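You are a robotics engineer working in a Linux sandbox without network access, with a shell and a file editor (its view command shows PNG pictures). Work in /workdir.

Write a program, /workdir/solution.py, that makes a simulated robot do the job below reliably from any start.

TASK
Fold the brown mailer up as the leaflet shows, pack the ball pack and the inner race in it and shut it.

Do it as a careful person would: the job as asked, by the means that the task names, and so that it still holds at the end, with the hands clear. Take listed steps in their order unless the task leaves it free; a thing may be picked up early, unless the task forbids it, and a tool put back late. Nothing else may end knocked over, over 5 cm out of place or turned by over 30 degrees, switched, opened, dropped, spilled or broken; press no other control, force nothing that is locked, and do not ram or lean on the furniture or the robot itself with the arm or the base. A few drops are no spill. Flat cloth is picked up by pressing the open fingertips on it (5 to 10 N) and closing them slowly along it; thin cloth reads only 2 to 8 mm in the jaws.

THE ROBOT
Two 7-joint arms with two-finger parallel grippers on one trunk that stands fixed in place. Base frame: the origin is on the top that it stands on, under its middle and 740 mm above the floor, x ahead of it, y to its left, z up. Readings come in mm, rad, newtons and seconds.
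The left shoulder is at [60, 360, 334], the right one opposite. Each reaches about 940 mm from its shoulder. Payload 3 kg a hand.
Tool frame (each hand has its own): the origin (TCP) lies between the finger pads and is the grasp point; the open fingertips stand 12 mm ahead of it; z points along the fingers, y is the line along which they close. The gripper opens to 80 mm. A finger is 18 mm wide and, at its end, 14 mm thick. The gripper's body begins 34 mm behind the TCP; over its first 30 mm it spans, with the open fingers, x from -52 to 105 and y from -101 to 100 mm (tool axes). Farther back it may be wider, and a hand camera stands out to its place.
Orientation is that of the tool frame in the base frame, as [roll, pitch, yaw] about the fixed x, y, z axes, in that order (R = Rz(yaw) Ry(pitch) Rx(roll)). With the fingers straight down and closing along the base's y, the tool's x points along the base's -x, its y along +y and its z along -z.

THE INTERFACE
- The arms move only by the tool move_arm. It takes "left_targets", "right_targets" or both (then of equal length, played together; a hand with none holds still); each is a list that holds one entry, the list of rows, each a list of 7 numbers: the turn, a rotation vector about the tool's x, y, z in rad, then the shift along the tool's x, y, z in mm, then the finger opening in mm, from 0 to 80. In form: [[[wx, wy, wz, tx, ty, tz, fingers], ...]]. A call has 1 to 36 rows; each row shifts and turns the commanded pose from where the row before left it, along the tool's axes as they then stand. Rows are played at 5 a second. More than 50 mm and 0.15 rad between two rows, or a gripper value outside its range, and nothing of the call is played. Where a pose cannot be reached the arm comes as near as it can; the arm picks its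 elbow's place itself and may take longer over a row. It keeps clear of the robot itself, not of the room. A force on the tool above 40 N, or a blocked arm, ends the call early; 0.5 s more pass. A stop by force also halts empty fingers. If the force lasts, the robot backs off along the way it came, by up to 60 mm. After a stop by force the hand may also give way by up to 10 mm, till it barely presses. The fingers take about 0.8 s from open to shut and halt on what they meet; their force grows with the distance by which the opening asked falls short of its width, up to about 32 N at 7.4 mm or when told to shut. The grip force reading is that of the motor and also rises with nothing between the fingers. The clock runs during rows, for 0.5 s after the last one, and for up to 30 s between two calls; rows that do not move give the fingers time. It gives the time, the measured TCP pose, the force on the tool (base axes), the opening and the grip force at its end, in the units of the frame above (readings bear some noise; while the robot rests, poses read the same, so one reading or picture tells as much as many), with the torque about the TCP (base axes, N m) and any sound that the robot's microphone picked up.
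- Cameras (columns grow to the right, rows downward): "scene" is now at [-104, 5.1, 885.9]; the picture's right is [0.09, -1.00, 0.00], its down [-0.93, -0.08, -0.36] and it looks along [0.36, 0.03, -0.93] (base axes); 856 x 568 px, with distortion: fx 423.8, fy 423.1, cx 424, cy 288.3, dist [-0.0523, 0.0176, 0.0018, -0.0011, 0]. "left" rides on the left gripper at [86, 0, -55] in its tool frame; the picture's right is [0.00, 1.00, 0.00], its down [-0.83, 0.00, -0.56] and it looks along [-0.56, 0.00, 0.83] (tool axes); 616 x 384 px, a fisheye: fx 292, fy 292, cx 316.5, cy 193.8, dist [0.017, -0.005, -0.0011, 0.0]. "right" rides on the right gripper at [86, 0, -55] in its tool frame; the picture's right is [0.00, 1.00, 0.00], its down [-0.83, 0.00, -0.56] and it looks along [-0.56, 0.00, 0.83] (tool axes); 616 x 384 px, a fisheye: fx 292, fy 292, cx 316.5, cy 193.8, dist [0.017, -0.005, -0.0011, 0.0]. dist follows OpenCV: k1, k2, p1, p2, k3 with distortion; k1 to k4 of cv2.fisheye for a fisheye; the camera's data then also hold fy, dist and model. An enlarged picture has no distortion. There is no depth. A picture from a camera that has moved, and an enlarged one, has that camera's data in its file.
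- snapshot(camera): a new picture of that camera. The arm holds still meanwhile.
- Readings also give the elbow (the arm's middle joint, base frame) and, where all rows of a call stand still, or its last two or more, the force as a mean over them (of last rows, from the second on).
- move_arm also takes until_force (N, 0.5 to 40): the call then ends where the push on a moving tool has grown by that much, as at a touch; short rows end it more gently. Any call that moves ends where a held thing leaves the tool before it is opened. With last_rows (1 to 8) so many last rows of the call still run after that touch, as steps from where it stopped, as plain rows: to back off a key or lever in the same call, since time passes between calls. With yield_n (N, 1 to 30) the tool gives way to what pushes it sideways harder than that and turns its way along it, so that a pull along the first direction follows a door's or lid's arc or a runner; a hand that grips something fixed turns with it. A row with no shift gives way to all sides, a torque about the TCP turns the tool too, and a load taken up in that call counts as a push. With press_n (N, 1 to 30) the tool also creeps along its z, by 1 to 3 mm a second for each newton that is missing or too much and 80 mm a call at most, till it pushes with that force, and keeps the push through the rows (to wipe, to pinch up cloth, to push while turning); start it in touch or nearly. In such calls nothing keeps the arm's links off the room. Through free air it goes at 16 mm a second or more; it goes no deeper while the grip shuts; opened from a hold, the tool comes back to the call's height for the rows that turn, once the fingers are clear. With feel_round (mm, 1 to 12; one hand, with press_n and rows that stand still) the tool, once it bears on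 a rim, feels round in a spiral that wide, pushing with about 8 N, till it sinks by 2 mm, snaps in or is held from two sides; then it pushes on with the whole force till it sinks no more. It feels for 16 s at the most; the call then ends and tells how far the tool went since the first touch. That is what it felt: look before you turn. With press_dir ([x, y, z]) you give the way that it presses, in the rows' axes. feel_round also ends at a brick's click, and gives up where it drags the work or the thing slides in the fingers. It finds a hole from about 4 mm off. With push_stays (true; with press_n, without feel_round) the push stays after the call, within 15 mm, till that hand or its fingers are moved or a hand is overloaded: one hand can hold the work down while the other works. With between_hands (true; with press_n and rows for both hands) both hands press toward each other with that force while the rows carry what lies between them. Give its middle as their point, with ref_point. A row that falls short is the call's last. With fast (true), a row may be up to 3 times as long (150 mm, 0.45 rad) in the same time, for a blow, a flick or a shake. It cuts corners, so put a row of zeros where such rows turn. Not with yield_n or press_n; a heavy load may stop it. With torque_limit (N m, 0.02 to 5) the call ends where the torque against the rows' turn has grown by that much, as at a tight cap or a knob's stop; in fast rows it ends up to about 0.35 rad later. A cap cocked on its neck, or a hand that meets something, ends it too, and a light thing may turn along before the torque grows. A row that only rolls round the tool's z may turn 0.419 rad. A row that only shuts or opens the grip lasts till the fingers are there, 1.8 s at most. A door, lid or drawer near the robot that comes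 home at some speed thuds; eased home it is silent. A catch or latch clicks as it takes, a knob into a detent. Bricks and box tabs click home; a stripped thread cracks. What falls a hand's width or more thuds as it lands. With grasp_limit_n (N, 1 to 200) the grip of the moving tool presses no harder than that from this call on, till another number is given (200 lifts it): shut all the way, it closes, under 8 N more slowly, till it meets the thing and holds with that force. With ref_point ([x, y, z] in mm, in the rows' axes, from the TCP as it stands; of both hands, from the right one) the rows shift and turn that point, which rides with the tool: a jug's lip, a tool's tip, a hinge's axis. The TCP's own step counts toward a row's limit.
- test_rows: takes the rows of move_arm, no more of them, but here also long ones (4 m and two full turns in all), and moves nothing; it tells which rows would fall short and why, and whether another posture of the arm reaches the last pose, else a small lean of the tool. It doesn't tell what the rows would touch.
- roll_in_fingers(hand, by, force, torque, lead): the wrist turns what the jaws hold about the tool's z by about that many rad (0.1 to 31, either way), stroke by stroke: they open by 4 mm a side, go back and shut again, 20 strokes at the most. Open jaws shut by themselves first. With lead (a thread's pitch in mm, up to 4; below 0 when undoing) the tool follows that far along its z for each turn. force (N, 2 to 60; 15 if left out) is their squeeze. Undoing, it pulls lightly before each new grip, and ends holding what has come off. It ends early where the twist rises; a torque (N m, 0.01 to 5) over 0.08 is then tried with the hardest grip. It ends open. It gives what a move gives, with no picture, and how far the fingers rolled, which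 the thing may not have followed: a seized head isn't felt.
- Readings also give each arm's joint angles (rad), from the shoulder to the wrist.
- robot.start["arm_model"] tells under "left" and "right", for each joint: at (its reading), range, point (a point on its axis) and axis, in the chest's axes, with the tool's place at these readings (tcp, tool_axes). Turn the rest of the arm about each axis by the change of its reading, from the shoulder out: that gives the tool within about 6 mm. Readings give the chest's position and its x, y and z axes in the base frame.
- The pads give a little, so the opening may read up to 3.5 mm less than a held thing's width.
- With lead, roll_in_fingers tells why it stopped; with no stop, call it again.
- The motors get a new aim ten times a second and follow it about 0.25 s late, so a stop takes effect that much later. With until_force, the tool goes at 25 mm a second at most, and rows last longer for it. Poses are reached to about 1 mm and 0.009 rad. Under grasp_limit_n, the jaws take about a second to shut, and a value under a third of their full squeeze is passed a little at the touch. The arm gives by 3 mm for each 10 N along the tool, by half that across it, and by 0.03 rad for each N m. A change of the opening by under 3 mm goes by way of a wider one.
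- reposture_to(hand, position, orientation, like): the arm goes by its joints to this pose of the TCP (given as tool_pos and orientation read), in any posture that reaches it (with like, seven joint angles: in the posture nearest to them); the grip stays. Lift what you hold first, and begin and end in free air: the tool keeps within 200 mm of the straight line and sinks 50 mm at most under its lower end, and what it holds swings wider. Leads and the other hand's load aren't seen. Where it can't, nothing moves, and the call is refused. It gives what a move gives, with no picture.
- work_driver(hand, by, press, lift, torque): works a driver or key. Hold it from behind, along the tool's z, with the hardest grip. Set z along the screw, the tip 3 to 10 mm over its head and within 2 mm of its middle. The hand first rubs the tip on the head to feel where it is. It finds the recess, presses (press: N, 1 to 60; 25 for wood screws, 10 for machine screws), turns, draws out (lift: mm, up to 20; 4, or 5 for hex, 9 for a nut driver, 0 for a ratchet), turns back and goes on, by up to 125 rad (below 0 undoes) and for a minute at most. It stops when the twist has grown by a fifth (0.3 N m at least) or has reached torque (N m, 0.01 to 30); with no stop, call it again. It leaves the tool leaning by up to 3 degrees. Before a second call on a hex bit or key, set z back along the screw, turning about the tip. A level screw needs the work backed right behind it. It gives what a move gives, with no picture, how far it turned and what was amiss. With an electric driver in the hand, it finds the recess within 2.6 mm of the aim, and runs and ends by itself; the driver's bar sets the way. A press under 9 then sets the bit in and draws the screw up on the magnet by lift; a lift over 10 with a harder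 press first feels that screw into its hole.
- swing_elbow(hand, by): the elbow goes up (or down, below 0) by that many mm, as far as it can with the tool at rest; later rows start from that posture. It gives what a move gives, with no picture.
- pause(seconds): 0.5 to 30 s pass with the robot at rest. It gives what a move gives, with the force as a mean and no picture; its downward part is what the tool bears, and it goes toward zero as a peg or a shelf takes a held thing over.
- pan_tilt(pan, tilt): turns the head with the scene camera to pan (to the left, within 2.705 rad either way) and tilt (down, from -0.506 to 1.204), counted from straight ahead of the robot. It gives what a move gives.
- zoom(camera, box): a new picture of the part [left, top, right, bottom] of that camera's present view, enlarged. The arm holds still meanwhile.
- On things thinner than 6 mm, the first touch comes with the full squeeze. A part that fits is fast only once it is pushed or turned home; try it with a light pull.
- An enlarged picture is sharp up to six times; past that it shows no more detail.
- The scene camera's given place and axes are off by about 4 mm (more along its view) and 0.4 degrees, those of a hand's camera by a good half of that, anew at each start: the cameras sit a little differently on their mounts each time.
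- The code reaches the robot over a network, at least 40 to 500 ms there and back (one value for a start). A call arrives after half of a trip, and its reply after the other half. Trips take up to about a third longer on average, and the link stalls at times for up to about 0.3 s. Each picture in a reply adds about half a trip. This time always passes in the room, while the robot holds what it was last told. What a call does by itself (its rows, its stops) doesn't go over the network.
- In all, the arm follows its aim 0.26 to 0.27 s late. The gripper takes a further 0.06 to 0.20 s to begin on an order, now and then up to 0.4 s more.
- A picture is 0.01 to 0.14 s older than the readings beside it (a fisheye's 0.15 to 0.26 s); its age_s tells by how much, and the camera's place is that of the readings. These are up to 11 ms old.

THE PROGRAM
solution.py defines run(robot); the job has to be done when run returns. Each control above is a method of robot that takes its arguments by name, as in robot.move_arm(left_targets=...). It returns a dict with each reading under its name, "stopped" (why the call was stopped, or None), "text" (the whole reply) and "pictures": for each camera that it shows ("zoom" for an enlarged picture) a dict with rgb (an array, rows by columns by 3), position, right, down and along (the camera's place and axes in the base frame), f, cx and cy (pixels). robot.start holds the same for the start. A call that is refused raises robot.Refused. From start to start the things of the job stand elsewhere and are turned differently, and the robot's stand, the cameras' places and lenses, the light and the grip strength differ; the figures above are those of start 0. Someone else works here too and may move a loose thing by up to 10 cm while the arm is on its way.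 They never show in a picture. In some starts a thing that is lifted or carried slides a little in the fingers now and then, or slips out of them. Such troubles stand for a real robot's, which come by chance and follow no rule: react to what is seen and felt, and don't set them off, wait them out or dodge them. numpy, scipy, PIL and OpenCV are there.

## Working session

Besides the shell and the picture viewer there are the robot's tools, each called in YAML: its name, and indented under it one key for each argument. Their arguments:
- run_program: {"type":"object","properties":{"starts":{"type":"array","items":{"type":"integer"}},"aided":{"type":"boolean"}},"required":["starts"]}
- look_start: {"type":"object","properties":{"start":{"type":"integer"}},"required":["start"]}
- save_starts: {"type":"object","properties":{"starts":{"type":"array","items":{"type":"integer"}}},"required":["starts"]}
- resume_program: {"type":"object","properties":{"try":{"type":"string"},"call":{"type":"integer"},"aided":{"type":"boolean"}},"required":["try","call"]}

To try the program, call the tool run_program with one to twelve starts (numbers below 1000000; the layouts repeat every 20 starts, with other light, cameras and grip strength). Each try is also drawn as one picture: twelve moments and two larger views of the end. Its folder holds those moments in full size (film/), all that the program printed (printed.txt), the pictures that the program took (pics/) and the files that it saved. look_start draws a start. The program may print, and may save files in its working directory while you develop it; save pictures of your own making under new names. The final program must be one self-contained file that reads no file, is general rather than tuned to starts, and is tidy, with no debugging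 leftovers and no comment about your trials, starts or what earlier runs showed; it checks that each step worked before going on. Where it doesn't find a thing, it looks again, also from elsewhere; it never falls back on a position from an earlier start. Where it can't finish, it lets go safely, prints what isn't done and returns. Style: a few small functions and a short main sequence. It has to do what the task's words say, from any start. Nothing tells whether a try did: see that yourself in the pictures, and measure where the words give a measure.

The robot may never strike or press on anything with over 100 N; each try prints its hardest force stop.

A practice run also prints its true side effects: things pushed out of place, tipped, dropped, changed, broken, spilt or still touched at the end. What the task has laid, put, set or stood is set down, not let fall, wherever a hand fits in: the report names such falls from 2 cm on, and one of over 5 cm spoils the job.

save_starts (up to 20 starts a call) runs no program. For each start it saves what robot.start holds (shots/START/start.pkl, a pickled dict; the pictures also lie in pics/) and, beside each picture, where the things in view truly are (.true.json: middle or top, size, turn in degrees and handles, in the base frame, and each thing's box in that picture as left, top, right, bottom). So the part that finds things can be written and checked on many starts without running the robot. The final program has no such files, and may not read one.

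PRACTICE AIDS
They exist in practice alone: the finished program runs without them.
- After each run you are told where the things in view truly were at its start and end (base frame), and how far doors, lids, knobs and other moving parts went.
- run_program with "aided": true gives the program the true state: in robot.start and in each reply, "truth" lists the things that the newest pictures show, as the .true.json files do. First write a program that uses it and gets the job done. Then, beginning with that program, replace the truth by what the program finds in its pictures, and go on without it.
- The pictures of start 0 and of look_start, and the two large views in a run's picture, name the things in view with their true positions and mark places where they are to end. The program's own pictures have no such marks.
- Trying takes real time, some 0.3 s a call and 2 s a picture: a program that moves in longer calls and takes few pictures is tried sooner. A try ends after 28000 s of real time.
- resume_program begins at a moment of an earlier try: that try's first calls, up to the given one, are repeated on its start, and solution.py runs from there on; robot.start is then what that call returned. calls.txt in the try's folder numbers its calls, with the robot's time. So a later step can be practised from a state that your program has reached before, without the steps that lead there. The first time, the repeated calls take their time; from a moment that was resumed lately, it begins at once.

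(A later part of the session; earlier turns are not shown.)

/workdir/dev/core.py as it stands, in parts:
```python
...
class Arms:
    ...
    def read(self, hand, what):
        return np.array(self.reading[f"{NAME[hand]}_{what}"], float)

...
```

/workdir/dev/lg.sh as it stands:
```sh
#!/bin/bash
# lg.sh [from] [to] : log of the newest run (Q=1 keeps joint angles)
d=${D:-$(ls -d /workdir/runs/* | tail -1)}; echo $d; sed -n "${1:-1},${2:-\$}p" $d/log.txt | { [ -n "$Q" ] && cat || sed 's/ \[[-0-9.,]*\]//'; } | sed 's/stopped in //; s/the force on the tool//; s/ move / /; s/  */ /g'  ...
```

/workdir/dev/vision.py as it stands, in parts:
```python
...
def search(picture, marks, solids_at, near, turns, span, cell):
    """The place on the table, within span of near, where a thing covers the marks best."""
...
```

run_program:
  starts: [60,61,62,63,65,66,67,69,71,77]
  aided: true

```text
start 60: the program ran to its end; ended at 914 s after 363 calls; force stops 0; side effects: none; picture: runs/059_start60/film.png
truly, at the start (base frame, mm): brown mailer middle [230.0, -18.0, 2.0], turned 71.0 degrees; ball pack middle [259.0, 381.0, 10.0], turned 33.0 degrees; brown mailer inside top [226.0, -16.0, 3.0], turned 71.0 degrees; inner race middle [225.0, -296.0, 10.0], turned 119.0 degrees; brown mailer right front ear middle [350.0, 63.0, 2.0], turned to -0.0 degrees (shut 90.0, open 0.0); brown mailer right inner wall middle [293.0, 169.0, 2.0], turned to 0.0 degrees (shut 90.0, open 0.0); brown mailer right wall top middle [282.0, 136.0, 2.0], turned to 0.0 degrees (shut 90.0, open 0.0); brown mailer left front ear middle [276.0, -155.0, 2.0], turned to -0.0 degrees (shut 90.0, open 0.0); brown mailer right outer wall middle [270.0, 102.0, 2.0],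 turned to -0.0 degrees (shut 90.0, open 0.0); brown mailer front wall middle [314.0, -46.0, 2.0], turned to 0.0 degrees (shut 90.0, open 0.0); brown mailer right back ear middle [184.0, 119.0, 2.0], turned to 0.0 degrees (shut 90.0, open 0.0)
truly, at the end (base frame, mm): brown mailer middle [308.0, 23.0, 2.0], turned 25.0 degrees; ball pack middle [289.0, 2.0, 13.0], turned -156.0 degrees; brown mailer inside top [307.0, 27.0, 3.0], turned 25.0 degrees; inner race middle [338.0, 22.0, 13.0], turned -144.0 degrees
truly, parts that move: brown mailer right front ear turns from 90 (shut) to 0 (open) degrees: -0 at the start, -0 to 160.8 on the way, 89.5 at the end; brown mailer right inner wall turns from 90 (shut) to 0 (open) degrees: 0 at the start, 0 to 96.8 on the way, 94.5 at the end; brown mailer right wall top turns from 90 (shut) to 0 (open) degrees: 0 at the start, -0.4 to 99.1 on the way, 84.9 at the end; brown mailer left front ear turns from 90 (shut) to 0 (open) degrees: -0 at the start, -0 to 158.4 on the way, 89.5 at the end; brown mailer right outer wall turns from 90 (shut) to 0 (open) degrees: -0 at the start, -0.4 to 90.4 on the way, 89.6 at the end; brown mailer front wall turns from 90 (shut) to 0 (open) degrees: 0 at the start, 0 to 109.8 on the way, 89.2 at the end; brown mailer right back ear turns from 90 (shut) to 0 (open) degrees: 0 at the start, -70.3 to 156.1 on the way, 89.5 at the end; brown mailer left outer wall turns from 90 (shut) to 0 (open) degrees: -0 at the start, -0 to 90.4 on the way, 89.6 at the end
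The mailer is folded, packed and shut.

start 61: the program ran to its end; ended at 844 s after 348 calls; force stops 0; side effects: none; picture: runs/059_start61/film.png
truly, at the start (base frame, mm): brown mailer middle [269.0, -26.0, 2.0], turned 76.0 degrees; ball pack middle [263.0, 397.0, 10.0], turned -130.0 degrees; brown mailer inside top [265.0, -25.0, 3.0], turned 76.0 degrees; inner race middle [340.0, -283.0, 10.0], turned -85.0 degrees; brown mailer left front ear middle [327.0, -159.0, 2.0], turned to -0.0 degrees (shut 90.0, open 0.0); brown mailer front wall middle [355.0, -47.0, 2.0], turned to 0.0 degrees (shut 90.0, open 0.0); brown mailer right front ear middle [381.0, 65.0, 2.0], turned to -0.0 degrees (shut 90.0, open 0.0); brown mailer right inner wall middle [315.0, 165.0, 2.0], turned to 0.0 degrees (shut 90.0, open 0.0); brown mailer right wall top middle [307.0, 131.0, 2.0], turned to 0.0 degrees (shut 90.0, open 0.0); brown mailer left outer wall middle [239.0, -149.0, 2.0], turned to -0.0 degrees (shut 90.0, open 0.0); brown mailer left wall top middle [231.0, -184.0, 2.0], turned to 0.0 degrees (shut 90.0, open 0.0); brown mailer left inner wall middle [223.0, -218.0, 2.0], turned to 0.0 degrees (shut 90.0, open 0.0); brown mailer right outer wall middle [299.0, 96.0, 2.0], turned to -0.0 degrees (shut 90.0, open 0.0); brown mailer left back ear middle [157.0, -117.0, 2.0], turned to 0.0 degrees (shut 90.0, open 0.0); brown mailer right back ear middle [211.0, 106.0, 2.0], turned to 0.0 degrees (shut 90.0, open 0.0); brown mailer back wall middle [182.0, -5.0, 2.0], turned to -0.0 degrees (shut 90.0, open 0.0)
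truly, at the end (base frame, mm): brown mailer middle [310.0, 26.0, 2.0], turned 25.0 degrees; ball pack middle [292.0, 2.0, 13.0], turned 22.0 degrees; brown mailer inside top [308.0, 29.0, 3.0], turned 25.0 degrees
truly, parts that move: brown mailer left front ear turns from 90 (shut) to 0 (open) degrees: -0 at the start, -0 to 157.8 on the way, 89.5 at the end; brown mailer front wall turns from 90 (shut) to 0 (open) degrees: 0 at the start, 0 to 108.1 on the way, 89.2 at the end; brown mailer right front ear turns from 90 (shut) to 0 (open) degrees: -0 at the start, -0 to 152.5 on the way, 89.5 at the end; brown mailer right inner wall turns from 90 (shut) to 0 (open) degrees: 0 at the start, 0 to 110.4 on the way, 98.1 at the end; brown mailer right wall top turns from 90 (shut) to 0 (open) degrees: 0 at the start, -0.5 to 98.1 on the way, 81.2 at the end; brown mailer left outer wall turns from 90 (shut) to 0 (open) degrees: -0 at the start, -0 to 90.4 on the way, 89.6 at the end; brown mailer left wall top turns from 90 (shut) to 0 (open) degrees: 0 at the start, -0.1 to 98.1 on the way, 81.3 at the end; brown mailer left inner wall turns from 90 (shut) to 0 (open) degrees: 0 at the start, 0 to 108.5 on the way, 98 at the end
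The mailer is folded, packed and shut.

start 62: the program ran to its end; ended at 863 s after 343 calls; force stops 0; side effects: none; picture: runs/059_start62/film.png
truly, at the start (base frame, mm): brown mailer middle [220.0, -15.0, 2.0], turned 74.0 degrees; ball pack middle [350.0, 248.0, 10.0], turned -62.0 degrees; brown mailer inside top [216.0, -14.0, 3.0], turned 74.0 degrees; inner race middle [230.0, -305.0, 10.0], turned -42.0 degrees; brown mailer right front ear middle [335.0, 72.0, 2.0], turned to -0.0 degrees (shut 90.0, open 0.0); brown mailer right inner wall middle [273.0, 175.0, 2.0], turned to 0.0 degrees (shut 90.0, open 0.0); brown mailer right wall top middle [264.0, 141.0, 2.0], turned to 0.0 degrees (shut 90.0, open 0.0); brown mailer right outer wall middle [254.0, 106.0, 2.0], turned to -0.0 degrees (shut 90.0, open 0.0); brown mailer front wall middle [305.0, -39.0, 2.0], turned to 0.0 degrees (shut 90.0, open 0.0); brown mailer left front ear middle [273.0, -150.0, 2.0], turned to -0.0 degrees (shut 90.0, open 0.0); brown mailer right back ear middle [167.0, 119.0, 2.0], turned to 0.0 degrees (shut 90.0, open 0.0)
truly, at the end (base frame, mm): brown mailer middle [302.0, 30.0, 2.0], turned 25.0 degrees; ball pack middle [282.0, 7.0, 13.0], turned 28.0 degrees; brown mailer inside top [300.0, 33.0, 3.0], turned 25.0 degrees
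truly, parts that move: brown mailer right front ear turns from 90 (shut) to 0 (open) degrees: -0 at the start, -0 to 160.4 on the way, 89.5 at the end; brown mailer right inner wall turns from 90 (shut) to 0 (open) degrees: 0 at the start, -0.4 to 109.8 on the way, 89.4 at the end; brown mailer right wall top turns from 90 (shut) to 0 (open) degrees: 0 at the start, -0.6 to 98.9 on the way, 89.9 at the end; brown mailer right outer wall turns from 90 (shut) to 0 (open) degrees: -0 at the start, -0.1 to 90.4 on the way, 89.6 at the end; brown mailer front wall turns from 90 (shut) to 0 (open) degrees: 0 at the start, 0 to 108.2 on the way, 89.2 at the end; brown mailer left front ear turns from 90 (shut) to 0 (open) degrees: -0 at the start, -0 to 165.9 on the way, 89.5 at the end; brown mailer right back ear turns from 90 (shut) to 0 (open) degrees: 0 at the start, -72.5 to 159.1 on the way, 89.5 at the end; brown mailer left outer wall turns from 90 (shut) to 0 (open) degrees: -0 at the start, -0 to 90.4 on the way, 89.6 at the end
The mailer is folded, packed and shut.

start 63: the program ran to its end; ended at 876 s after 352 calls; force stops 0; side effects: none; picture: runs/059_start63/film.png
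truly, at the start (base frame, mm): brown mailer middle [206.0, 7.0, 2.0], turned 107.0 degrees; ball pack middle [224.0, 314.0, 10.0], turned 16.0 degrees; brown mailer inside top [202.0, 5.0, 3.0], turned 107.0 degrees; inner race middle [174.0, -259.0, 10.0], turned -65.0 degrees; brown mailer left front ear middle [324.0, -77.0, 2.0], turned to -0.0 degrees (shut 90.0, open 0.0); brown mailer left inner wall middle [265.0, -181.0, 2.0], turned to 0.0 degrees (shut 90.0, open 0.0); brown mailer left wall top middle [254.0, -148.0, 2.0], turned to 0.0 degrees (shut 90.0, open 0.0); brown mailer left outer wall middle [243.0, -114.0, 2.0], turned to -0.0 degrees (shut 90.0, open 0.0); brown mailer front wall middle [290.0, 33.0, 2.0], turned to 0.0 degrees (shut 90.0, open 0.0); brown mailer right front ear middle [255.0, 143.0, 2.0], turned to -0.0 degrees (shut 90.0, open 0.0); brown mailer left back ear middle [156.0, -129.0, 2.0], turned to 0.0 degrees (shut 90.0, open 0.0)
truly, at the end (base frame, mm): brown mailer middle [303.0, 30.0, 2.0], turned 25.0 degrees; ball pack middle [284.0, 4.0, 13.0], turned 115.0 degrees; brown mailer inside top [301.0, 34.0, 3.0], turned 25.0 degrees; inner race middle [332.0, 28.0, 13.0], turned 40.0 degrees
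truly, parts that move: brown mailer left front ear turns from 90 (shut) to 0 (open) degrees: -0 at the start, -0 to 156.9 on the way, 89.5 at the end; brown mailer left inner wall turns from 90 (shut) to 0 (open) degrees: 0 at the start, 0 to 106.6 on the way, 97.6 at the end; brown mailer left wall top turns from 90 (shut) to 0 (open) degrees: 0 at the start, -0.1 to 97.8 on the way, 81.7 at the end; brown mailer left outer wall turns from 90 (shut) to 0 (open) degrees: -0 at the start, -0.1 to 90.4 on the way, 89.6 at the end; brown mailer front wall turns from 90 (shut) to 0 (open) degrees: 0 at the start, 0 to 107.5 on the way, 89.3 at the end; brown mailer right front ear turns from 90 (shut) to 0 (open) degrees: -0 at the start, -0 to 156.9 on the way, 89.5 at the end; brown mailer left back ear turns from 90 (shut) to 0 (open) degrees: 0 at the start, -70.2 to 150.8 on the way, 89.5 at the end; brown mailer left lid wing turns from 90 (shut) to 0 (open) degrees: 0 at the start, 0 to 172 on the way, 94.7 at the end
The mailer is folded, packed and shut.

start 65: the program ran to its end; ended at 903 s after 366 calls; force stops 10, the hardest at 40 N; side effects: none; picture: runs/059_start65/film.png
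truly, at the start (base frame, mm): brown mailer middle [198.0, -24.0, 2.0], turned 118.0 degrees; ball pack middle [225.0, 319.0, 10.0], turned 93.0 degrees; brown mailer inside top [195.0, -26.0, 3.0], turned 118.0 degrees; inner race middle [224.0, -289.0, 10.0], turned 145.0 degrees; brown mailer front wall middle [276.0, 18.0, 2.0], turned to 0.0 degrees (shut 90.0, open 0.0); brown mailer right front ear middle [221.0, 119.0, 2.0], turned to -0.0 degrees (shut 90.0, open 0.0); brown mailer left front ear middle [330.0, -84.0, 2.0], turned to -0.0 degrees (shut 90.0, open 0.0)
truly, at the end (base frame, mm): brown mailer middle [281.0, 14.0, 2.0], turned 26.0 degrees; ball pack middle [264.0, -12.0, 13.0], turned -155.0 degrees; brown mailer inside top [280.0, 18.0, 3.0], turned 26.0 degrees
truly, parts that move: brown mailer front wall turns from 90 (shut) to 0 (open) degrees: 0 at the start, 0 to 109.1 on the way, 88.9 at the end; brown mailer right front ear turns from 90 (shut) to 0 (open) degrees: -0 at the start, -0 to 157.2 on the way, 89.5 at the end; brown mailer left front ear turns from 90 (shut) to 0 (open) degrees: -0 at the start, -0 to 161.8 on the way, 89.5 at the end; brown mailer left inner wall turns from 90 (shut) to 0 (open) degrees: 0 at the start, 0 to 111.6 on the way, 96.1 at the end; brown mailer left wall top turns from 90 (shut) to 0 (open) degrees: 0 at the start, -0.1 to 98.1 on the way, 83.3 at the end; brown mailer left outer wall turns from 90 (shut) to 0 (open) degrees: -0 at the start, -0 to 90.4 on the way, 89.6 at the end; brown mailer left back ear turns from 90 (shut) to 0 (open) degrees: 0 at the start, -73.3 to 159.3 on the way, 89.5 at the end; brown mailer left lid wing turns from 90 (shut) to 0 (open) degrees: 0 at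 the start, 0 to 171.8 on the way, 94.8 at the end
move the ball pack aside: what a hand held has slipped out
lock the left side wall: stopped in row 4 (right hand): the force on the tool passed its limit at 40 N (the readings are from after the stop); the commanded pose is now the measured one
lock the left side wall: stopped in row 3 (right hand): the force on the tool passed its limit at 40 N (the readings are from after the stop); the commanded pose is now the measured one
left hand: stopped in row 9 (left hand): the arm was blocked (forearm on something outside); the commanded pose is now the measured one
lock the left side wall: stopped in row 2 (left hand): the arm was blocked (forearm on something outside); the commanded pose is now the measured one
The mailer is folded, packed and shut.

start 66: the program ran to its end; ended at 870 s after 346 calls; force stops 0; side effects: none; picture: runs/059_start66/film.png
truly, at the start (base frame, mm): brown mailer middle [247.0, 30.0, 2.0], turned 111.0 degrees; ball pack middle [303.0, 393.0, 10.0], turned -104.0 degrees; brown mailer inside top [243.0, 29.0, 3.0], turned 111.0 degrees; inner race middle [257.0, -361.0, 10.0], turned -69.0 degrees; brown mailer left front ear middle [370.0, -46.0, 2.0], turned to -0.0 degrees (shut 90.0, open 0.0); brown mailer left inner wall middle [317.0, -154.0, 2.0], turned to 0.0 degrees (shut 90.0, open 0.0); brown mailer left wall top middle [304.0, -121.0, 2.0], turned to 0.0 degrees (shut 90.0, open 0.0); brown mailer left outer wall middle [292.0, -88.0, 2.0], turned to -0.0 degrees (shut 90.0, open 0.0); brown mailer right front ear middle [288.0, 169.0, 2.0], turned to -0.0 degrees (shut 90.0, open 0.0); brown mailer front wall middle [330.0, 62.0, 2.0],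 turned to 0.0 degrees (shut 90.0, open 0.0)
truly, at the end (base frame, mm): brown mailer middle [303.0, 26.0, 2.0], turned 26.0 degrees; ball pack middle [283.0, 5.0, 13.0], turned 30.0 degrees; brown mailer inside top [301.0, 30.0, 3.0], turned 26.0 degrees; inner race middle [332.0, 26.0, 13.0], turned 60.0 degrees
truly, parts that move: brown mailer left front ear turns from 90 (shut) to 0 (open) degrees: -0 at the start, -0 to 154.8 on the way, 89.5 at the end; brown mailer left inner wall turns from 90 (shut) to 0 (open) degrees: 0 at the start, 0 to 111.1 on the way, 98.6 at the end; brown mailer left wall top turns from 90 (shut) to 0 (open) degrees: 0 at the start, 0 to 97.9 on the way, 80.7 at the end; brown mailer left outer wall turns from 90 (shut) to 0 (open) degrees: -0 at the start, -0 to 90.5 on the way, 89.6 at the end; brown mailer right front ear turns from 90 (shut) to 0 (open) degrees: -0 at the start, -0 to 159.1 on the way, 89.5 at the end; brown mailer front wall turns from 90 (shut) to 0 (open) degrees: 0 at the start, 0 to 109.2 on the way, 89.3 at the end; brown mailer left back ear turns from 90 (shut) to 0 (open) degrees: 0 at the start, -71.8 to 152.5 on the way, 89.5 at the end; brown mailer left lid wing turns from 90 (shut) to 0 (open) degrees: 0 at the start, 0 to 172 on the way, 91.7 at the end
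pack the ball pack: what a hand held has slipped out
The mailer is folded, packed and shut.

start 67: the program ran to its end; ended at 893 s after 352 calls; force stops 1, the hardest at 40 N; side effects: none; picture: runs/059_start67/film.png
truly, at the start (base frame, mm): brown mailer middle [190.0, -7.0, 2.0], turned 113.0 degrees; ball pack middle [231.0, 354.0, 10.0], turned -44.0 degrees; brown mailer inside top [186.0, -8.0, 3.0], turned 113.0 degrees; inner race middle [334.0, -313.0, 10.0], turned -21.0 degrees; brown mailer right front ear middle [226.0, 133.0, 2.0], turned to -0.0 degrees (shut 90.0, open 0.0); brown mailer front wall middle [272.0, 27.0, 2.0], turned to 0.0 degrees (shut 90.0, open 0.0); brown mailer left front ear middle [315.0, -79.0, 2.0], turned to -0.0 degrees (shut 90.0, open 0.0); brown mailer left inner wall middle [266.0, -189.0, 2.0], turned to 0.0 degrees (shut 90.0, open 0.0); brown mailer left wall top middle [253.0, -156.0, 2.0], turned to 0.0 degrees (shut 90.0, open 0.0); brown mailer left outer wall middle [239.0, -123.0, 2.0], turned to -0.0 degrees (shut 90.0, open 0.0)
truly, at the end (base frame, mm): brown mailer middle [306.0, 28.0, 2.0], turned 26.0 degrees; ball pack middle [286.0, 8.0, 13.0], turned 115.0 degrees; brown mailer inside top [305.0, 32.0, 3.0], turned 26.0 degrees
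truly, parts that move: brown mailer right front ear turns from 90 (shut) to 0 (open) degrees: -0 at the start, -0 to 158.9 on the way, 89.5 at the end; brown mailer front wall turns from 90 (shut) to 0 (open) degrees: 0 at the start, 0 to 108.9 on the way, 89.2 at the end; brown mailer left front ear turns from 90 (shut) to 0 (open) degrees: -0 at the start, -0 to 159.2 on the way, 89.5 at the end; brown mailer left inner wall turns from 90 (shut) to 0 (open) degrees: 0 at the start, 0 to 109.9 on the way, 97.4 at the end; brown mailer left wall top turns from 90 (shut) to 0 (open) degrees: 0 at the start, -0.2 to 97.8 on the way, 81.9 at the end; brown mailer left outer wall turns from 90 (shut) to 0 (open) degrees: -0 at the start, -0 to 90.4 on the way, 89.6 at the end; brown mailer left back ear turns from 90 (shut) to 0 (open) degrees: 0 at the start, -68.5 to 152.2 on the way, 89.5 at the end; brown mailer left lid wing turns from 90 (shut) to 0 (open) degrees: 0 at the start, -1.5 to 169 on the way, 89.6 at the end
The mailer is folded, packed and shut.

start 69: the program ran to its end; ended at 933 s after 353 calls; force stops 1, the hardest at 40 N; side effects: none; picture: runs/059_start69/film.png
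truly, at the start (base frame, mm): brown mailer middle [245.0, -39.0, 2.0], turned 103.0 degrees; ball pack middle [217.0, 333.0, 10.0], turned -98.0 degrees; brown mailer inside top [242.0, -40.0, 3.0], turned 103.0 degrees; inner race middle [203.0, -343.0, 10.0], turned -4.0 degrees; brown mailer left front ear middle [357.0, -131.0, 2.0], turned to -0.0 degrees (shut 90.0, open 0.0); brown mailer left inner wall middle [290.0, -231.0, 2.0], turned to 0.0 degrees (shut 90.0, open 0.0); brown mailer left wall top middle [282.0, -196.0, 2.0], turned to 0.0 degrees (shut 90.0, open 0.0); brown mailer left outer wall middle [274.0, -162.0, 2.0], turned to -0.0 degrees (shut 90.0, open 0.0); brown mailer front wall middle [332.0, -19.0, 2.0], turned to 0.0 degrees (shut 90.0, open 0.0)
truly, at the end (base frame, mm): brown mailer middle [308.0, 31.0, 2.0], turned 24.0 degrees; ball pack middle [289.0, 6.0, 13.0], turned 24.0 degrees; brown mailer inside top [306.0, 35.0, 3.0], turned 24.0 degrees
truly, parts that move: brown mailer left front ear turns from 90 (shut) to 0 (open) degrees: -0 at the start, -0 to 159.1 on the way, 89.5 at the end; brown mailer left inner wall turns from 90 (shut) to 0 (open) degrees: 0 at the start, 0 to 107.7 on the way, 97.6 at the end; brown mailer left wall top turns from 90 (shut) to 0 (open) degrees: 0 at the start, -0.1 to 98.1 on the way, 81.7 at the end; brown mailer left outer wall turns from 90 (shut) to 0 (open) degrees: -0 at the start, -0 to 90.4 on the way, 89.6 at the end; brown mailer front wall turns from 90 (shut) to 0 (open) degrees: 0 at the start, 0 to 109.2 on the way, 89.2 at the end; brown mailer left back ear turns from 90 (shut) to 0 (open) degrees: 0 at the start, -68.5 to 153.6 on the way, 89.5 at the end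; brown mailer back wall turns from 90 (shut) to 0 (open) degrees: -0 at the start, -0.2 to 159.8 on the way, 91.2 at the end; brown mailer left lid wing turns from 90 (shut) to 0 (open) degrees: 0 at the start, -1.4 to 168.8 on the way, 92.9 at the end
The mailer is folded, packed and shut.

start 71: the program ran to its end; ended at 843 s after 334 calls; force stops 0; side effects: none; picture: runs/059_start71/film.png
truly, at the start (base frame, mm): brown mailer middle [220.0, 6.0, 2.0], turned 57.0 degrees; ball pack middle [324.0, 324.0, 10.0], turned -73.0 degrees; brown mailer inside top [217.0, 9.0, 3.0], turned 57.0 degrees; inner race middle [231.0, -345.0, 10.0], turned 41.0 degrees; brown mailer front wall middle [294.0, -43.0, 2.0], turned to 0.0 degrees (shut 90.0, open 0.0); brown mailer left front ear middle [230.0, -138.0, 2.0], turned to -0.0 degrees (shut 90.0, open 0.0); brown mailer right front ear middle [356.0, 54.0, 2.0], turned to -0.0 degrees (shut 90.0, open 0.0)
truly, at the end (base frame, mm): brown mailer middle [304.0, 26.0, 2.0], turned 26.0 degrees; ball pack middle [282.0, 4.0, 13.0], turned 26.0 degrees; brown mailer inside top [303.0, 30.0, 3.0], turned 26.0 degrees; inner race middle [336.0, 22.0, 13.0], turned 168.0 degrees
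truly, parts that move: brown mailer front wall turns from 90 (shut) to 0 (open) degrees: 0 at the start, 0 to 108.1 on the way, 89.2 at the end; brown mailer left front ear turns from 90 (shut) to 0 (open) degrees: -0 at the start, -0 to 156.7 on the way, 89.5 at the end; brown mailer right front ear turns from 90 (shut) to 0 (open) degrees: -0 at the start, -0 to 159 on the way, 89.5 at the end; brown mailer left outer wall turns from 90 (shut) to 0 (open) degrees: -0 at the start, -0 to 90.4 on the way, 89.6 at the end; brown mailer left wall top turns from 90 (shut) to 0 (open) degrees: 0 at the start, -0.1 to 98.1 on the way, 81.5 at the end; brown mailer left inner wall turns from 90 (shut) to 0 (open) degrees: 0 at the start, 0 to 105.6 on the way, 97.8 at the end; brown mailer left back ear turns from 90 (shut) to 0 (open) degrees: 0 at the start, -70 to 162.3 on the way, 89.5 at the end; brown mailer right outer wall turns from 90 (shut) to 0 (open) degrees: -0 at the start, -0.3 to 90.4 on the way, 89.6 at the end
The mailer is folded, packed and shut.

start 77: the program ran to its end; ended at 843 s after 345 calls; force stops 2, the hardest at 40 N; side effects: none; picture: runs/059_start77/film.png
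truly, at the start (base frame, mm): brown mailer middle [219.0, 48.0, 2.0], turned 101.0 degrees; ball pack middle [262.0, 327.0, 10.0], turned 59.0 degrees; brown mailer inside top [216.0, 47.0, 3.0], turned 101.0 degrees; inner race middle [289.0, -286.0, 10.0], turned 51.0 degrees; brown mailer left front ear middle [328.0, -48.0, 2.0], turned to -0.0 degrees (shut 90.0, open 0.0); brown mailer left inner wall middle [258.0, -146.0, 2.0], turned to 0.0 degrees (shut 90.0, open 0.0); brown mailer left wall top middle [251.0, -111.0, 2.0], turned to 0.0 degrees (shut 90.0, open 0.0); brown mailer front wall middle [306.0, 65.0, 2.0], turned to 0.0 degrees (shut 90.0, open 0.0); brown mailer left outer wall middle [244.0, -76.0, 2.0], turned to -0.0 degrees (shut 90.0, open 0.0); brown mailer right front ear middle [283.0, 178.0, 2.0], turned to -0.0 degrees (shut 90.0, open 0.0)
truly, at the end (base frame, mm): brown mailer middle [307.0, 27.0, 2.0], turned 25.0 degrees; ball pack middle [290.0, 3.0, 13.0], turned -157.0 degrees; brown mailer inside top [305.0, 31.0, 3.0], turned 25.0 degrees
truly, parts that move: brown mailer left front ear turns from 90 (shut) to 0 (open) degrees: -0 at the start, -0 to 156.5 on the way, 89.5 at the end; brown mailer left inner wall turns from 90 (shut) to 0 (open) degrees: 0 at the start, 0 to 109.4 on the way, 98.4 at the end; brown mailer left wall top turns from 90 (shut) to 0 (open) degrees: 0 at the start, -0.1 to 98.1 on the way, 80.9 at the end; brown mailer front wall turns from 90 (shut) to 0 (open) degrees: 0 at the start, 0 to 106.6 on the way, 89.2 at the end; brown mailer left outer wall turns from 90 (shut) to 0 (open) degrees: -0 at the start, -0 to 90.4 on the way, 89.6 at the end; brown mailer right front ear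 turns from 90 (shut) to 0 (open) degrees: -0 at the start, -0 to 154.9 on the way, 89.5 at the end; brown mailer left back ear turns from 90 (shut) to 0 (open) degrees: 0 at the start, -69 to 156.5 on the way, 89.5 at the end; brown mailer left lid wing turns from 90 (shut) to 0 (open) degrees: 0 at the start, 0 to 171.6 on the way, 92 at the end
The mailer is folded, packed and shut.
```

```bash
cd /workdir/dev; cat > end.py <<'E'
import glob,sys,re
for d in sorted(glob.glob('/workdir/runs/%s_start*'%sys.argv[1])):
    L=open(d+'/log.txt').read().split('\n')
    last=[l for l in L if '|' in l][-1]; print(d[-7:],last.split('|')[1], '||', [l for l in L if 'CARD' in l][-1].split('share')[1][5:])
    for l in L:
        if re.search('passed its limit|blocked|PRINT|REFUSED|thud|out of reach',l) and 'is folded' not in l: print('     ',re.sub(r' \[[-0-9.,]*\]','',l).replace('stopped in ','').replace('the force on the tool','')[:190])
E
python end.py 059
```

```text
start60   @308,23,2 y25 t0 ||  front90 back90 lbe84 rbe84 lfe84 rfe84 lou90 lto82 lin98 rou90 rto82 rin98 rwi93 lwi93 lid90 tuck88
start61   @310,26,2 y25 t0 ||  front91 back89 lbe84 rbe84 lfe84 rfe84 lou90 lto82 lin98 rou90 rto82 rin98 rwi93 lwi93 lid90 tuck88
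start62   @302,30,2 y25 t0 ||  front90 back89 lbe84 rbe84 lfe84 rfe84 lou90 lto82 lin98 rou90 rto82 rin98 rwi93 lwi93 lid90 tuck88
start63   @303,30,2 y25 t0 ||  front91 back89 lbe84 rbe84 lfe84 rfe84 lou90 lto82 lin98 rou90 rto82 rin98 rwi93 lwi93 lid90 tuck88
start65   @281,14,2 y26 t0 ||  front91 back89 lbe84 rbe84 lfe84 rfe84 lou90 lto82 lin98 rou90 rto82 rin98 rwi93 lwi93 lid90 tuck88
      46 73 move carry:844 l p[311.9,343.7,34.3] F[0,0,1] g0.0  row 3 (left hand):  passed its limit at 40  |  @198,-24,2 y118 t0
        PRINT move the ball pack aside: what a hand held has slipped out
      173 429 move grip_front_w:655 r p[222.2,-62.5,42.4] F[2,2,3]T0.26 g2.5  G44 row 4 (right hand):  passed its limit at 40 | rfe85 F90 rbe82 B88 lfe85 lbe86 @280,0,2 y269 t0
      174 430 move grip_front_w:655 r p[221.6,-62.3,42.2] F[0,0,1]T0.17 g2.5  G44 row 4 (right hand):  passed its limit at 40 | rfe85 F89 rbe82 B88 lfe85 lbe86 @279,1,2 y269 t0
      175 431 move grip_front_w:655 r p[221.3,-63.2,42.2] F[-1,0,1]T0.21 g2.5  G44 row 4 (right hand):  passed its limit at 40 | rfe85 F89 rbe82 B88 lfe85 lbe86 @279,-1,2 y269 t0
        PRINT lock the left side wall: row 4 (right hand):  passed its limit at 40 N (the readings are from after the stop); the commanded pose is now the measured one
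      183 452 move grip_front_w:655 r p[212.3,-65.5,42.8] F[0,1,2]T0.21 g2.5  G44 row 4 (right hand):  passed its limit at 40 | rfe85 F89 rbe82 B87 lfe85 lbe86 @268,2,2 y271 t0
      184 453 move grip_front_w:655 r p[210.5,-65.7,42.8] F[0,0,0] g2.5  G44 row 4 (right hand):  passed its limit at 40 | rfe85 F88 rbe82 B87 lfe85 lbe86 @266,2,2 y271 t0
      185 454 move grip_front_w:655 r p[210.8,-65.7,42.6] F[1,1,1]T0.17 g2.4  G44 row 3 (right hand):  passed its limit at 40 | rfe85 F88 rbe82 B87 lfe85 lbe86 @267,2,2 y271 t0
        PRINT lock the left side wall: row 3 (right hand):  passed its limit at 40 N (the readings are from after the stop); the commanded pose is now the measured one
      210 523 move seat_side:784 l p[356.7,108.9,175.2] F[0,1,-1] g40.2  r p[219.5,-46.0,43.7] F[0,-1,-1] g2.6  G44 row 9 (left hand): the arm was blocked (forearm on something out the left forear
        PRINT left hand: row 9 (left hand): the arm was blocked (forearm on something outside); the commanded pose is now the measured one
      212 526 move back_off:924 l p[354.9,108.5,185.0] F[-1,-1,0] g70.2  r p[219.3,-46.1,43.7] F[0,0,1] g2.6  G44 row 2 (left hand): the arm was blocked (forearm on something out the left forearm 
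        PRINT lock the left side wall: row 2 (left hand): the arm was blocked (forearm on something outside); the commanded pose is now the measured one
      214 530 move back_off:924 l p[353.4,107.7,195.0] F[0,0,0] g70.2  r p[219.1,-46.7,43.8] F[0,-1,1] g2.6  G44 row 2 (left hand): the arm was blocked (forearm on something out the left forearm l
      217 537 move back_off:924 r p[240.3,-58.5,201.7] F[0,0,1] g69.5   right hand out of reach, approached as far as the arm can: row 5 (row 5: joint 5, 6 at its end (1 is at the shoulder); short
      234 593 move seat_side:778 l p[220.4,42.5,38.0] F[0,-2,0]T0.19 g2.3  r p[333.2,-62.8,48.9] F[0,3,1] g36.3  G44 row 8 (left hand):  passed its limit at 40  hardest press of base, trunk or arm
      306 747 move slide:665 l p[239.2,8.7,39.1] F[0,0,-1]T0.24 g2.8  G44 row 10 (left hand):  passed its limit at 40 hardest press of base, trunk or arm so far: 52 N | F90 lfe90 li96 rfe90 lo90 l
      322 788 move fold_flap:718 l p[383.4,30.8,126.7] F[0,1,1] g23.9  r p[248.4,2.3,36.5] F[-1,-2,5]T0.52 g2.8  G44 row 4 (right hand):  passed its limit at 40 hardest press of base, trunk or arm
start66   @303,26,2 y26 t0 ||  front91 back90 lbe84 rbe84 lfe84 rfe84 lou90 lto82 lin98 rou90 rto82 rin98 rwi93 lwi93 lid90 tuck88
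        PRINT pack the ball pack: what a hand held has slipped out
start67   @306,28,2 y26 t0 ||  front91 back90 lbe84 rbe84 lfe84 rfe84 lou90 lto82 lin98 rou90 rto82 rin98 rwi93 lwi93 lid90 tuck88
      50 103 move nudge:583 r p[213.3,148.4,15.3] F[0,0,3] g0.1  row 5 (right hand):  passed its limit at 40 |  @314,-11,2 y102 t0
start69   @308,31,2 y24 t0 ||  front90 back90 lbe84 rbe84 lfe84 rfe84 lou90 lto82 lin98 rou90 rto82 rin98 rwi93 lwi93 lid90 tuck88
      191 546 repo at_side:999 r p[543.2,-363.5,466.2] F[0,0,0] g40.3 stopped (left hand):  passed its limit at 40 N (the re | lfe90 li98 F90 lo90 lt81 lbe90 B91 rfe90 ri91 rt88 @351,-5,2 y298 t0
start71   @304,26,2 y26 t0 ||  front90 back90 lbe84 rbe84 lfe84 rfe84 lou90 lto82 lin98 rou90 rto82 rin98 rwi93 lwi93 lid90 tuck88
start77   @307,27,2 y25 t0 ||  front91 back90 lbe84 rbe84 lfe84 rfe84 lou90 lto82 lin98 rou90 rto82 rin98 rwi93 lwi93 lid90 tuck88
      163 412 move grip_front_w:657 r p[261.6,-60.9,43.6] F[0,0,2]T0.46 g2.7  G41 row 1 (right hand):  passed its limit at 40 | rfe84 F90 rbe76 B87 lfe85 lbe84 @320,4,2 y269 t0
      177 449 move seat_side:781 l p[390.2,86.1,42.0] F[1,2,3]T0.58 g9.0  r p[272.3,-27.4,42.7] F[-2,-2,2] g2.9  G41 G41 row 1 (left hand):  passed its limit at 40  | li109 lo90 lt71 lfe90 rfe84 l
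```

```bash
cd /workdir/dev; D=../runs/059_start65; grep -n "== \|CARD" $D/log.txt | sed -n 1,80p | cut -c1-150 | sed -n '18,44p'; grep -n "^1[67][0-9] " $D/log.txt | head -1; sed -n 650,660p ../solution.py
```

```text
157:  CARD [311.9   1. ] 3.2 err [ 2.9 -4.   0.2] share 0.00 front56 back88 lbe84 rbe-35 lfe84
158:== fold the right ears in
162:  CARD [307.6   4.8] 3.3 err [-1.4 -0.2  0.3] share 0.00 front55 back88 lbe84 rbe-35 lfe84
164:  CARD [308.7   3.8] 3.3 err [-0.3 -1.2  0.3] share 0.00 front51 back88 lbe84 rbe-35 lfe84
190:  CARD [301.2  -0.9] -0.7 err [-1.8 -1.9  0.3] share 0.00 front56 back90 lbe84 rbe84 lfe84 rfe84
191:== lock the left side wall
193:  CARD [302.6  -0.2] -0.8 err [-0.4 -1.2  0.2] share 0.00 front51 back90 lbe84 rbe84 lfe84 rfe84
205:  CARD [288.6   0.4] 1.1 err [-0.4 -0.6  0.1] share 0.00 front51 back88 lbe84 rbe84 lfe84 rfe84
217:  CARD [274.9   3.3] 3.1 err [-1.1 -0.7  0.1] share 0.00 front52 back87 lbe84 rbe84 lfe84 rfe84
249:  CARD [297.3 -21.2] -24.5 err [-0.7 -1.2 -0.5] share 0.00 front84 back90 lbe84 rbe84 lfe84 rfe84 lou90 lto82 lin98
250:== lock the right side wall
252:  CARD [297.3 -21.1] -24.5 err [-0.7 -1.1 -0.5] share 0.00 front84 back90 lbe84 rbe84 lfe84 rfe84 lou90 lto82 lin98
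280:  CARD [295.5   2.2] 0.3 err [-0.5 -0.8  0.3] share 0.00 front74 back89 lbe84 rbe84 lfe84 rfe84 lou90 lto82 lin98 rou90 rto82 rin98
281:== pack the inner race
283:  CARD [295.4   2.2] 0.3 err [-0.6 -0.8  0.3] share 0.00 front73 back89 lbe84 rbe84 lfe84 rfe84 lou90 lto82 lin98 rou90 rto82 rin98
302:  CARD [295.5   2.3] 0.2 err [-0.5 -0.7  0.2] share 0.00 front74 back89 lbe84 rbe84 lfe84 rfe84 lou90 lto82 lin98 rou90 rto82 rin98
308:== pack the ball pack
310:  CARD [295.4   2.2] 0.3 err [-0.6 -0.8  0.3] share 0.00 front73 back89 lbe84 rbe84 lfe84 rfe84 lou90 lto82 lin98 rou90 rto82 rin98
329:  CARD [295.5   2.2] 0.3 err [-0.5 -0.8  0.3] share 0.00 front73 back89 lbe84 rbe84 lfe84 rfe84 lou90 lto82 lin98 rou90 rto82 rin98
332:== fold the right wing
334:  CARD [295.5   2.2] 0.2 err [-0.5 -0.8  0.2] share 0.00 front74 back89 lbe84 rbe84 lfe84 rfe84 lou90 lto82 lin98 rou90 rto82 rin98 rwi-1
356:  CARD [296.4   1.5] 0.2 err [ 0.4 -0.5  0.2] share 0.00 front74 back91 lbe84 rbe84 lfe84 rfe84 lou90 lto82 lin98 rou90 rto82 rin98 rwi96
357:== fold the left wing
359:  CARD [296.3   1.5] 0.2 err [ 0.3 -0.5  0.2] share 0.00 front75 back91 lbe84 rbe84 lfe84 rfe84 lou90 lto82 lin98 rou90 rto82 rin98 rwi96 lwi-1
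380:  CARD [296.2   0.3] -0.0 err [ 0.2 -0.7 -0. ] share 0.00 front74 back90 lbe84 rbe84 lfe84 rfe84 lou90 lto82 lin98 rou90 rto82 rin98 rwi95 lwi97
381:== turn the box
383:  CARD [296.3   0.3] -0.0 err [ 0.3 -0.7 -0. ] share 0.00 front74 back90 lbe84 rbe84 lfe84 rfe84 lou90 lto82 lin98 rou90 rto82 rin98 rwi95 lwi97
181:160 393 move fold_ears:726 l p[239.0,10.8,40.9] F[1,0,1] g2.5  r p[439.7,-139.4,132.5] F[0,0,-1] g0.0  G44 G34  | F89 lfe85 lbe86 B90 rfe85 rbe82 @300,17,2 y298 t0
    before, after = [(clear + 150 * Z, axes)], [(last + 85 * Z, last_axes)]
    if "back" in eyes.folds:
        before, after = way_out(eyes.box, hand, axes)[::-1], after + way_out(goals[-1], hand, last_axes)
    arms.prepare(hand, *before, (clear + 80 * Z, axes), *way[::2], *after)
    arms.go(hand, *before, (clear + 80 * Z, axes, 56), (clear + 10 * Z, axes), (p, axes), (p, axes))
    if not 1 < arms.fingers(hand, 0) < 6:
        raise Failed("the front wall is not in the fingers")
    arms.go(hand, (vec(*p[:2], arms.pose(hand)[0][2] - 1), axes))
    arms.holding.add(hand)
    eyes.box = box
```

```bash
cd /workdir/dev; D=../runs/059_start65 Q=1 ./lg.sh 191 250 | cut -c1-250
```

```text
../runs/059_start65
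== lock the left side wall
170 0 zoom scene:508 look028 | @303,1,2 y269 t0
 CARD [302.6 -0.2] -0.8 err [-0.4 -1.2 0.2] share 0.00 front51 back90 lbe84 rbe84 lfe84 rfe84
171 422 repo grip_front_w:653 r p[363.5,60.0,320.4] F[-1,1,1] g0.0 [0.2,-0.2,0.7,2.3,0.3,0.9,-0.8] | lbe86 B89 lfe85 rbe82 F54 rfe85 @303,1,2 y269 t0
172 426 grip_front_w:654 r p[222.3,-62.3,38.6] F[1,1,0] g56.2 | rfe85 F54 rbe82 B89 lfe85 lbe86 @303,1,2 y269 t0
173 429 grip_front_w:655 r p[222.2,-62.5,42.4] F[2,2,3]T0.26 g2.5 G44 row 4 (right hand): passed its limit at 40 | rfe85 F90 rbe82 B88 lfe85 lbe86 @280,0,2 y269 t0
174 430 grip_front_w:655 r p[221.6,-62.3,42.2] F[0,0,1]T0.17 g2.5 G44 row 4 (right hand): passed its limit at 40 | rfe85 F89 rbe82 B88 lfe85 lbe86 @279,1,2 y269 t0
175 431 grip_front_w:655 r p[221.3,-63.2,42.2] F[-1,0,1]T0.21 g2.5 G44 row 4 (right hand): passed its limit at 40 | rfe85 F89 rbe82 B88 lfe85 lbe86 @279,-1,2 y269 t0
 PRINT lock the left side wall: row 4 (right hand): passed its limit at 40 N (the readings are from after the stop); the commanded pose is now the measured one
176 433 repo withdraw:937 l p[540.1,384.7,490.8] F[0,-1,-1] g69.7 [-0.7,-0.3,0.6,1.9,0.2,1.5,-0.2] | rfe85 F89 rbe82 B88 lfe85 lbe86 @279,-1,2 y269 t0
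177 435 let_go:672 r p[221.4,-62.7,43.1] F[1,-1,0] g69.9 | rfe85 F54 rbe82 B88 lfe85 lbe86 @289,1,2 y271 t0
178 437 back_off:924 r p[269.5,-75.5,290.1] F[0,0,0] g69.9 | rfe85 rbe82 B88 F54 lfe85 lbe86 @289,1,2 y271 t0
179 439 repo withdraw:937 r p[539.5,-385.2,490.0] F[0,0,0] g69.9 [-0.1,-0.2,-0.0,1.9,-0.0,1.5,-0.0] | @289,1,2 y271 t0
180 0 zoom scene:508 look029 | @289,1,2 y271 t0
 CARD [288.6 0.4] 1.1 err [-0.4 -0.6 0.1] share 0.00 front51 back88 lbe84 rbe84 lfe84 rfe84
181 446 repo grip_front_w:653 r p[347.2,59.4,320.4] F[0,1,0] g69.9 [0.1,-0.2,0.8,2.3,0.4,0.9,-0.9] | lbe86 B88 lfe85 rbe82 F54 rfe85 @289,1,2 y271 t0
182 450 grip_front_w:654 r p[210.7,-66.6,38.3] F[0,1,0] g56.3 | rfe85 F54 rbe82 B88 lfe85 lbe86 @289,1,2 y271 t0
183 452 grip_front_w:655 r p[212.3,-65.5,42.8] F[0,1,2]T0.21 g2.5 G44 row 4 (right hand): passed its limit at 40 | rfe85 F89 rbe82 B87 lfe85 lbe86 @268,2,2 y271 t0
184 453 grip_front_w:655 r p[210.5,-65.7,42.8] F[0,0,0] g2.5 G44 row 4 (right hand): passed its limit at 40 | rfe85 F88 rbe82 B87 lfe85 lbe86 @266,2,2 y271 t0
185 454 grip_front_w:655 r p[210.8,-65.7,42.6] F[1,1,1]T0.17 g2.4 G44 row 3 (right hand): passed its limit at 40 | rfe85 F88 rbe82 B87 lfe85 lbe86 @267,2,2 y271 t0
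 PRINT lock the left side wall: row 3 (right hand): passed its limit at 40 N (the readings are from after the stop); the commanded pose is now the measured one
186 455 repo withdraw:937 l p[539.9,385.0,490.0] F[0,-1,-1] g69.7 [-0.7,-0.3,0.6,1.9,0.2,1.5,-0.2] | rfe85 F89 rbe82 B87 lfe85 lbe86 @267,1,2 y271 t0
187 457 let_go:672 r p[210.5,-66.0,43.2] F[0,0,0] g69.6 | rfe85 F54 rbe82 B87 lfe85 lbe86 @276,4,2 y273 t0
188 459 back_off:924 r p[269.9,-78.3,290.0] F[0,1,0] g69.6 | rfe85 rbe82 B87 F54 lfe85 @276,4,2 y273 t0
189 462 repo withdraw:937 r p[540.1,-385.4,490.1] F[0,0,0] g69.6 [-0.0,-0.2,-0.0,1.9,-0.0,1.5,-0.0] | @276,4,2 y273 t0
190 0 zoom scene:508 look030 | @276,4,2 y273 t0
 CARD [274.9 3.3] 3.1 err [-1.1 -0.7 0.1] share 0.00 front52 back87 lbe84 rbe84 lfe84 rfe84
191 470 repo grip_front_w:653 r p[331.9,60.3,319.9] F[0,1,0] g69.6 [0.7,-0.2,0.3,2.4,0.2,0.8,-0.8] | lbe86 B87 lfe85 rbe82 F54 rfe85 @276,4,2 y273 t0
192 474 grip_front_w:654 r p[198.3,-64.3,39.4] F[0,0,1] g55.3 | rfe85 F54 rbe82 B87 lfe85 lbe86 @276,4,2 y273 t0
193 476 grip_front_w:655 r p[198.7,-64.2,44.0] F[2,2,14]T0.38 g2.4 G44 | rfe85 F89 rbe82 B87 lfe85 lbe86 @252,4,2 y273 t0
194 477 grip_front_w:657 r p[197.6,-64.9,43.7] F[-1,0,7]T0.26 g2.4 G44 | rfe85 F89 rbe82 B87 lfe85 lbe86 @251,3,2 y273 t0
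195 479 slide:665 r p[219.8,-45.1,43.7] F[2,3,10]T0.19 g2.4 G44 | rfe85 F89 rbe82 B88 lfe85 lbe86 @300,-15,2 y242 t0
196 482 repo right_back_w:740 l p[506.5,126.7,150.0] F[0,2,0] g69.7 [0.1,0.6,0.1,1.9,0.8,1.6,0.5] | rfe85 F89 rbe82 B88 lfe85 lbe86 @300,-16,2 y242 t0
197 484 right_back_w:741 l p[417.3,18.9,38.6] F[-1,0,0] g0.1 r p[219.5,-46.0,43.9] F[-2,-4,11]T0.62 g2.6 G34 G44 | rfe85 lbe86 F89 B88 rbe82 lfe85 @300,-16,2 y242 t0
198 489 right_back_w:742 l p[418.1,19.8,39.7] F[0,0,1] g0.1 r p[219.2,-46.1,43.9] F[-1,0,1] g2.5 G33 G44 | rfe85 lbe86 F89 rbe82 B92 lfe85 @300,-16,2 y242 t0
199 491 right_back_w:743 l p[505.3,126.8,149.9] F[0,1,-1] g0.1 r p[219.4,-45.9,43.8] F[-3,-4,14]T0.59 g2.3 G34 G44 | rfe85 F89 rbe82 B91 lfe85 lbe86 @300,-16,2 y242 t0
200 495 repo roll_side:759 l p[427.8,238.3,112.5] F[0,0,0] g0.1 [-0.2,0.2,0.2,2.5,0.8,1.1,-1.1] | rfe85 F89 rbe82 B91 lfe85 @300,-16,2 y242 t0
201 497 roll_side:760 l p[403.3,192.1,-11.0] F[0,-1,1] g0.1 r p[219.3,-46.5,43.6] F[-3,-4,11]T0.52 g2.7 G34 G44 | rfe85 F89 rbe82 B91 lfe85 @300,-17,2 y242 t0
202 502 roll_side:761 l p[363.0,115.8,123.4] F[0,1,1] g79.8 r p[219.4,-46.8,43.5] F[-3,-3,9]T0.36 g2.7 G44 | rfe85 li4 F89 lt5 rbe82 lo87 lfe89 lbe89 B90 @300,-17,2 y242 t0
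203 506 roll_side:762 l p[339.8,73.8,76.2] F[1,1,2] g79.8 r p[219.6,-46.1,43.5] F[-2,-2,6]T0.16 g2.5 G44 | lt88 rfe85 lo90 li10 lfe90 lbe90 F89 rbe82 B90 @300,-16,2 y242 t0
204 509 seat_side:778 l p[332.1,59.7,39.9] F[-1,-2,1] g36.4 r p[220.0,-45.3,43.6] F[-2,-2,12]T0.27 g2.5 G44 | li53 lo89 lfe89 lt98 rfe85 lbe89 F89 rbe82 B90 @300,-15,2 y242 t0
205 511 seat_side:779 l p[336.2,65.6,42.0] F[1,2,13] g11.7 r p[220.1,-45.3,43.6] F[-3,-1,6]T0.42 g2.3 G15 G44 | li108 lo90 lfe90 lt69 rfe85 lbe91 F89 rbe82 B90 @301,-16,2 y242 t0
206 512 seat_side:780 l p[336.4,65.5,41.9] F[3,8,12]T0.60 g9.4 r p[219.6,-46.7,43.5] F[-2,-3,3]T0.20 g2.3 G44 G44 | li112 lo90 lfe90 lt68 rfe85 lbe90 F89 rbe82 B90 @300,-17,2 y242 t0
207 515 seat_side:781 l p[337.4,65.4,34.6] F[-1,0,17]T0.43 g9.3 r p[219.7,-46.3,43.6] F[-1,-4,4]T0.15 g2.3 G14 G44 heard: click, click | lo90 li98 lfe90 lt83 lbe90 rfe85 F89 rbe82 B89 @300,-17,2 y242 t0
208 517 seat_side:782 l p[337.5,65.4,34.5] F[-2,1,20]T0.43 g9.0 r p[219.7,-46.3,43.6] F[0,-2,1]T0.39 g2.3 G43 G44 | lo90 li97 lfe90 lt83 lbe90 rfe85 F89 rbe82 B89 @300,-17,2 y242 t0
209 519 seat_side:783 l p[337.4,65.0,34.7] F[-2,0,1] g24.2 r p[219.7,-45.8,43.5] F[1,2,0]T0.46 g2.6 G44 | li96 lo90 lfe90 lt83 lbe90 rfe85 F89 rbe82 B89 @300,-16,2 y242 t0
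210 523 seat_side:784 l p[356.7,108.9,175.2] F[0,1,-1] g40.2 r p[219.5,-46.0,43.7] F[0,-1,-1] g2.6 G44 row 9 (left hand): the arm was blocked (forearm on something out the left forearm leant on something, up to 106 N hardest press of base, trunk or a
 PRINT left hand: row 9 (left hand): the arm was blocked (forearm on something outside); the commanded pose is now the measured one
211 524 let_go:672 l p[356.7,108.8,176.3] F[0,0,0] g70.2 r p[219.4,-46.1,43.7] F[0,-1,-1] g2.6 G44 hardest press of base, trunk or arm so far: 52 N | rfe85 F89 rbe82 lt83 B89 lo90 li96 @300,-16,2 y242 t0
212 526 back_off:924 l p[354.9,108.5,185.0] F[-1,-1,0] g70.2 r p[219.3,-46.1,43.7] F[0,0,1] g2.6 G44 row 2 (left hand): the arm was blocked (forearm on something out the left forearm leant on something, up to 67 N hardest press of base, trunk or arm 
 PRINT lock the left side wall: row 2 (left hand): the arm was blocked (forearm on something outside); the commanded pose is now the measured one
213 529 let_go:672 l p[354.9,108.1,186.4] F[0,0,0] g70.2 r p[219.3,-46.3,44.0] F[0,0,0] g2.6 G44 hardest press of base, trunk or arm so far: 52 N | rfe85 F89 rbe82 lt83 B89 @300,-17,2 y242 t0
214 530 back_off:924 l p[353.4,107.7,195.0] F[0,0,0] g70.2 r p[219.1,-46.7,43.8] F[0,-1,1] g2.6 G44 row 2 (left hand): the arm was blocked (forearm on something out the left forearm leant on something, up to 70 N hardest press of base, trunk or arm s
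215 533 repo withdraw:937 l p[539.8,384.8,490.8] F[0,0,1] g70.2 [-0.8,-0.3,0.6,1.9,0.2,1.5,-0.2] the left forearm leant on something, up to 16 N hardest press of base, trunk or arm so far: 52 N | rfe85 F89 rbe82 B89 lfe90 li96 lt83 @300,-17,2 y242 t0
216 535 let_go:672 r p[219.5,-46.6,45.5] F[-1,0,-1] g69.5 hardest press of base, trunk or arm so far: 52 N | rfe85 F89 rbe82 B89 lfe90 li96 lt83 @300,-17,2 y242 t0
217 537 back_off:924 r p[240.3,-58.5,201.7] F[0,0,1] g69.5 right hand out of reach, approached as far as the arm can: row 5 (row 5: joint 5, 6 at its end (1 is at the shoulder); short by 20.0 mm and 0.017 rad) hardest press of base, trunk or arm so f
218 542 repo withdraw:937 r p[539.6,-385.9,490.6] F[1,-1,-1] g69.5 [-0.8,-0.3,0.6,1.9,0.2,1.5,-0.2] hardest press of base, trunk or arm so far: 52 N | @298,-20,2 y246 t0
219 0 zoom scene:508 look031 | @298,-20,2 y246 t0
 CARD [297.3 -21.2] -24.5 err [-0.7 -1.2 -0.5] share 0.00 front84 back90 lbe84 rbe84 lfe84 rfe84 lou90 lto82 lin98
== lock the right side wall
```

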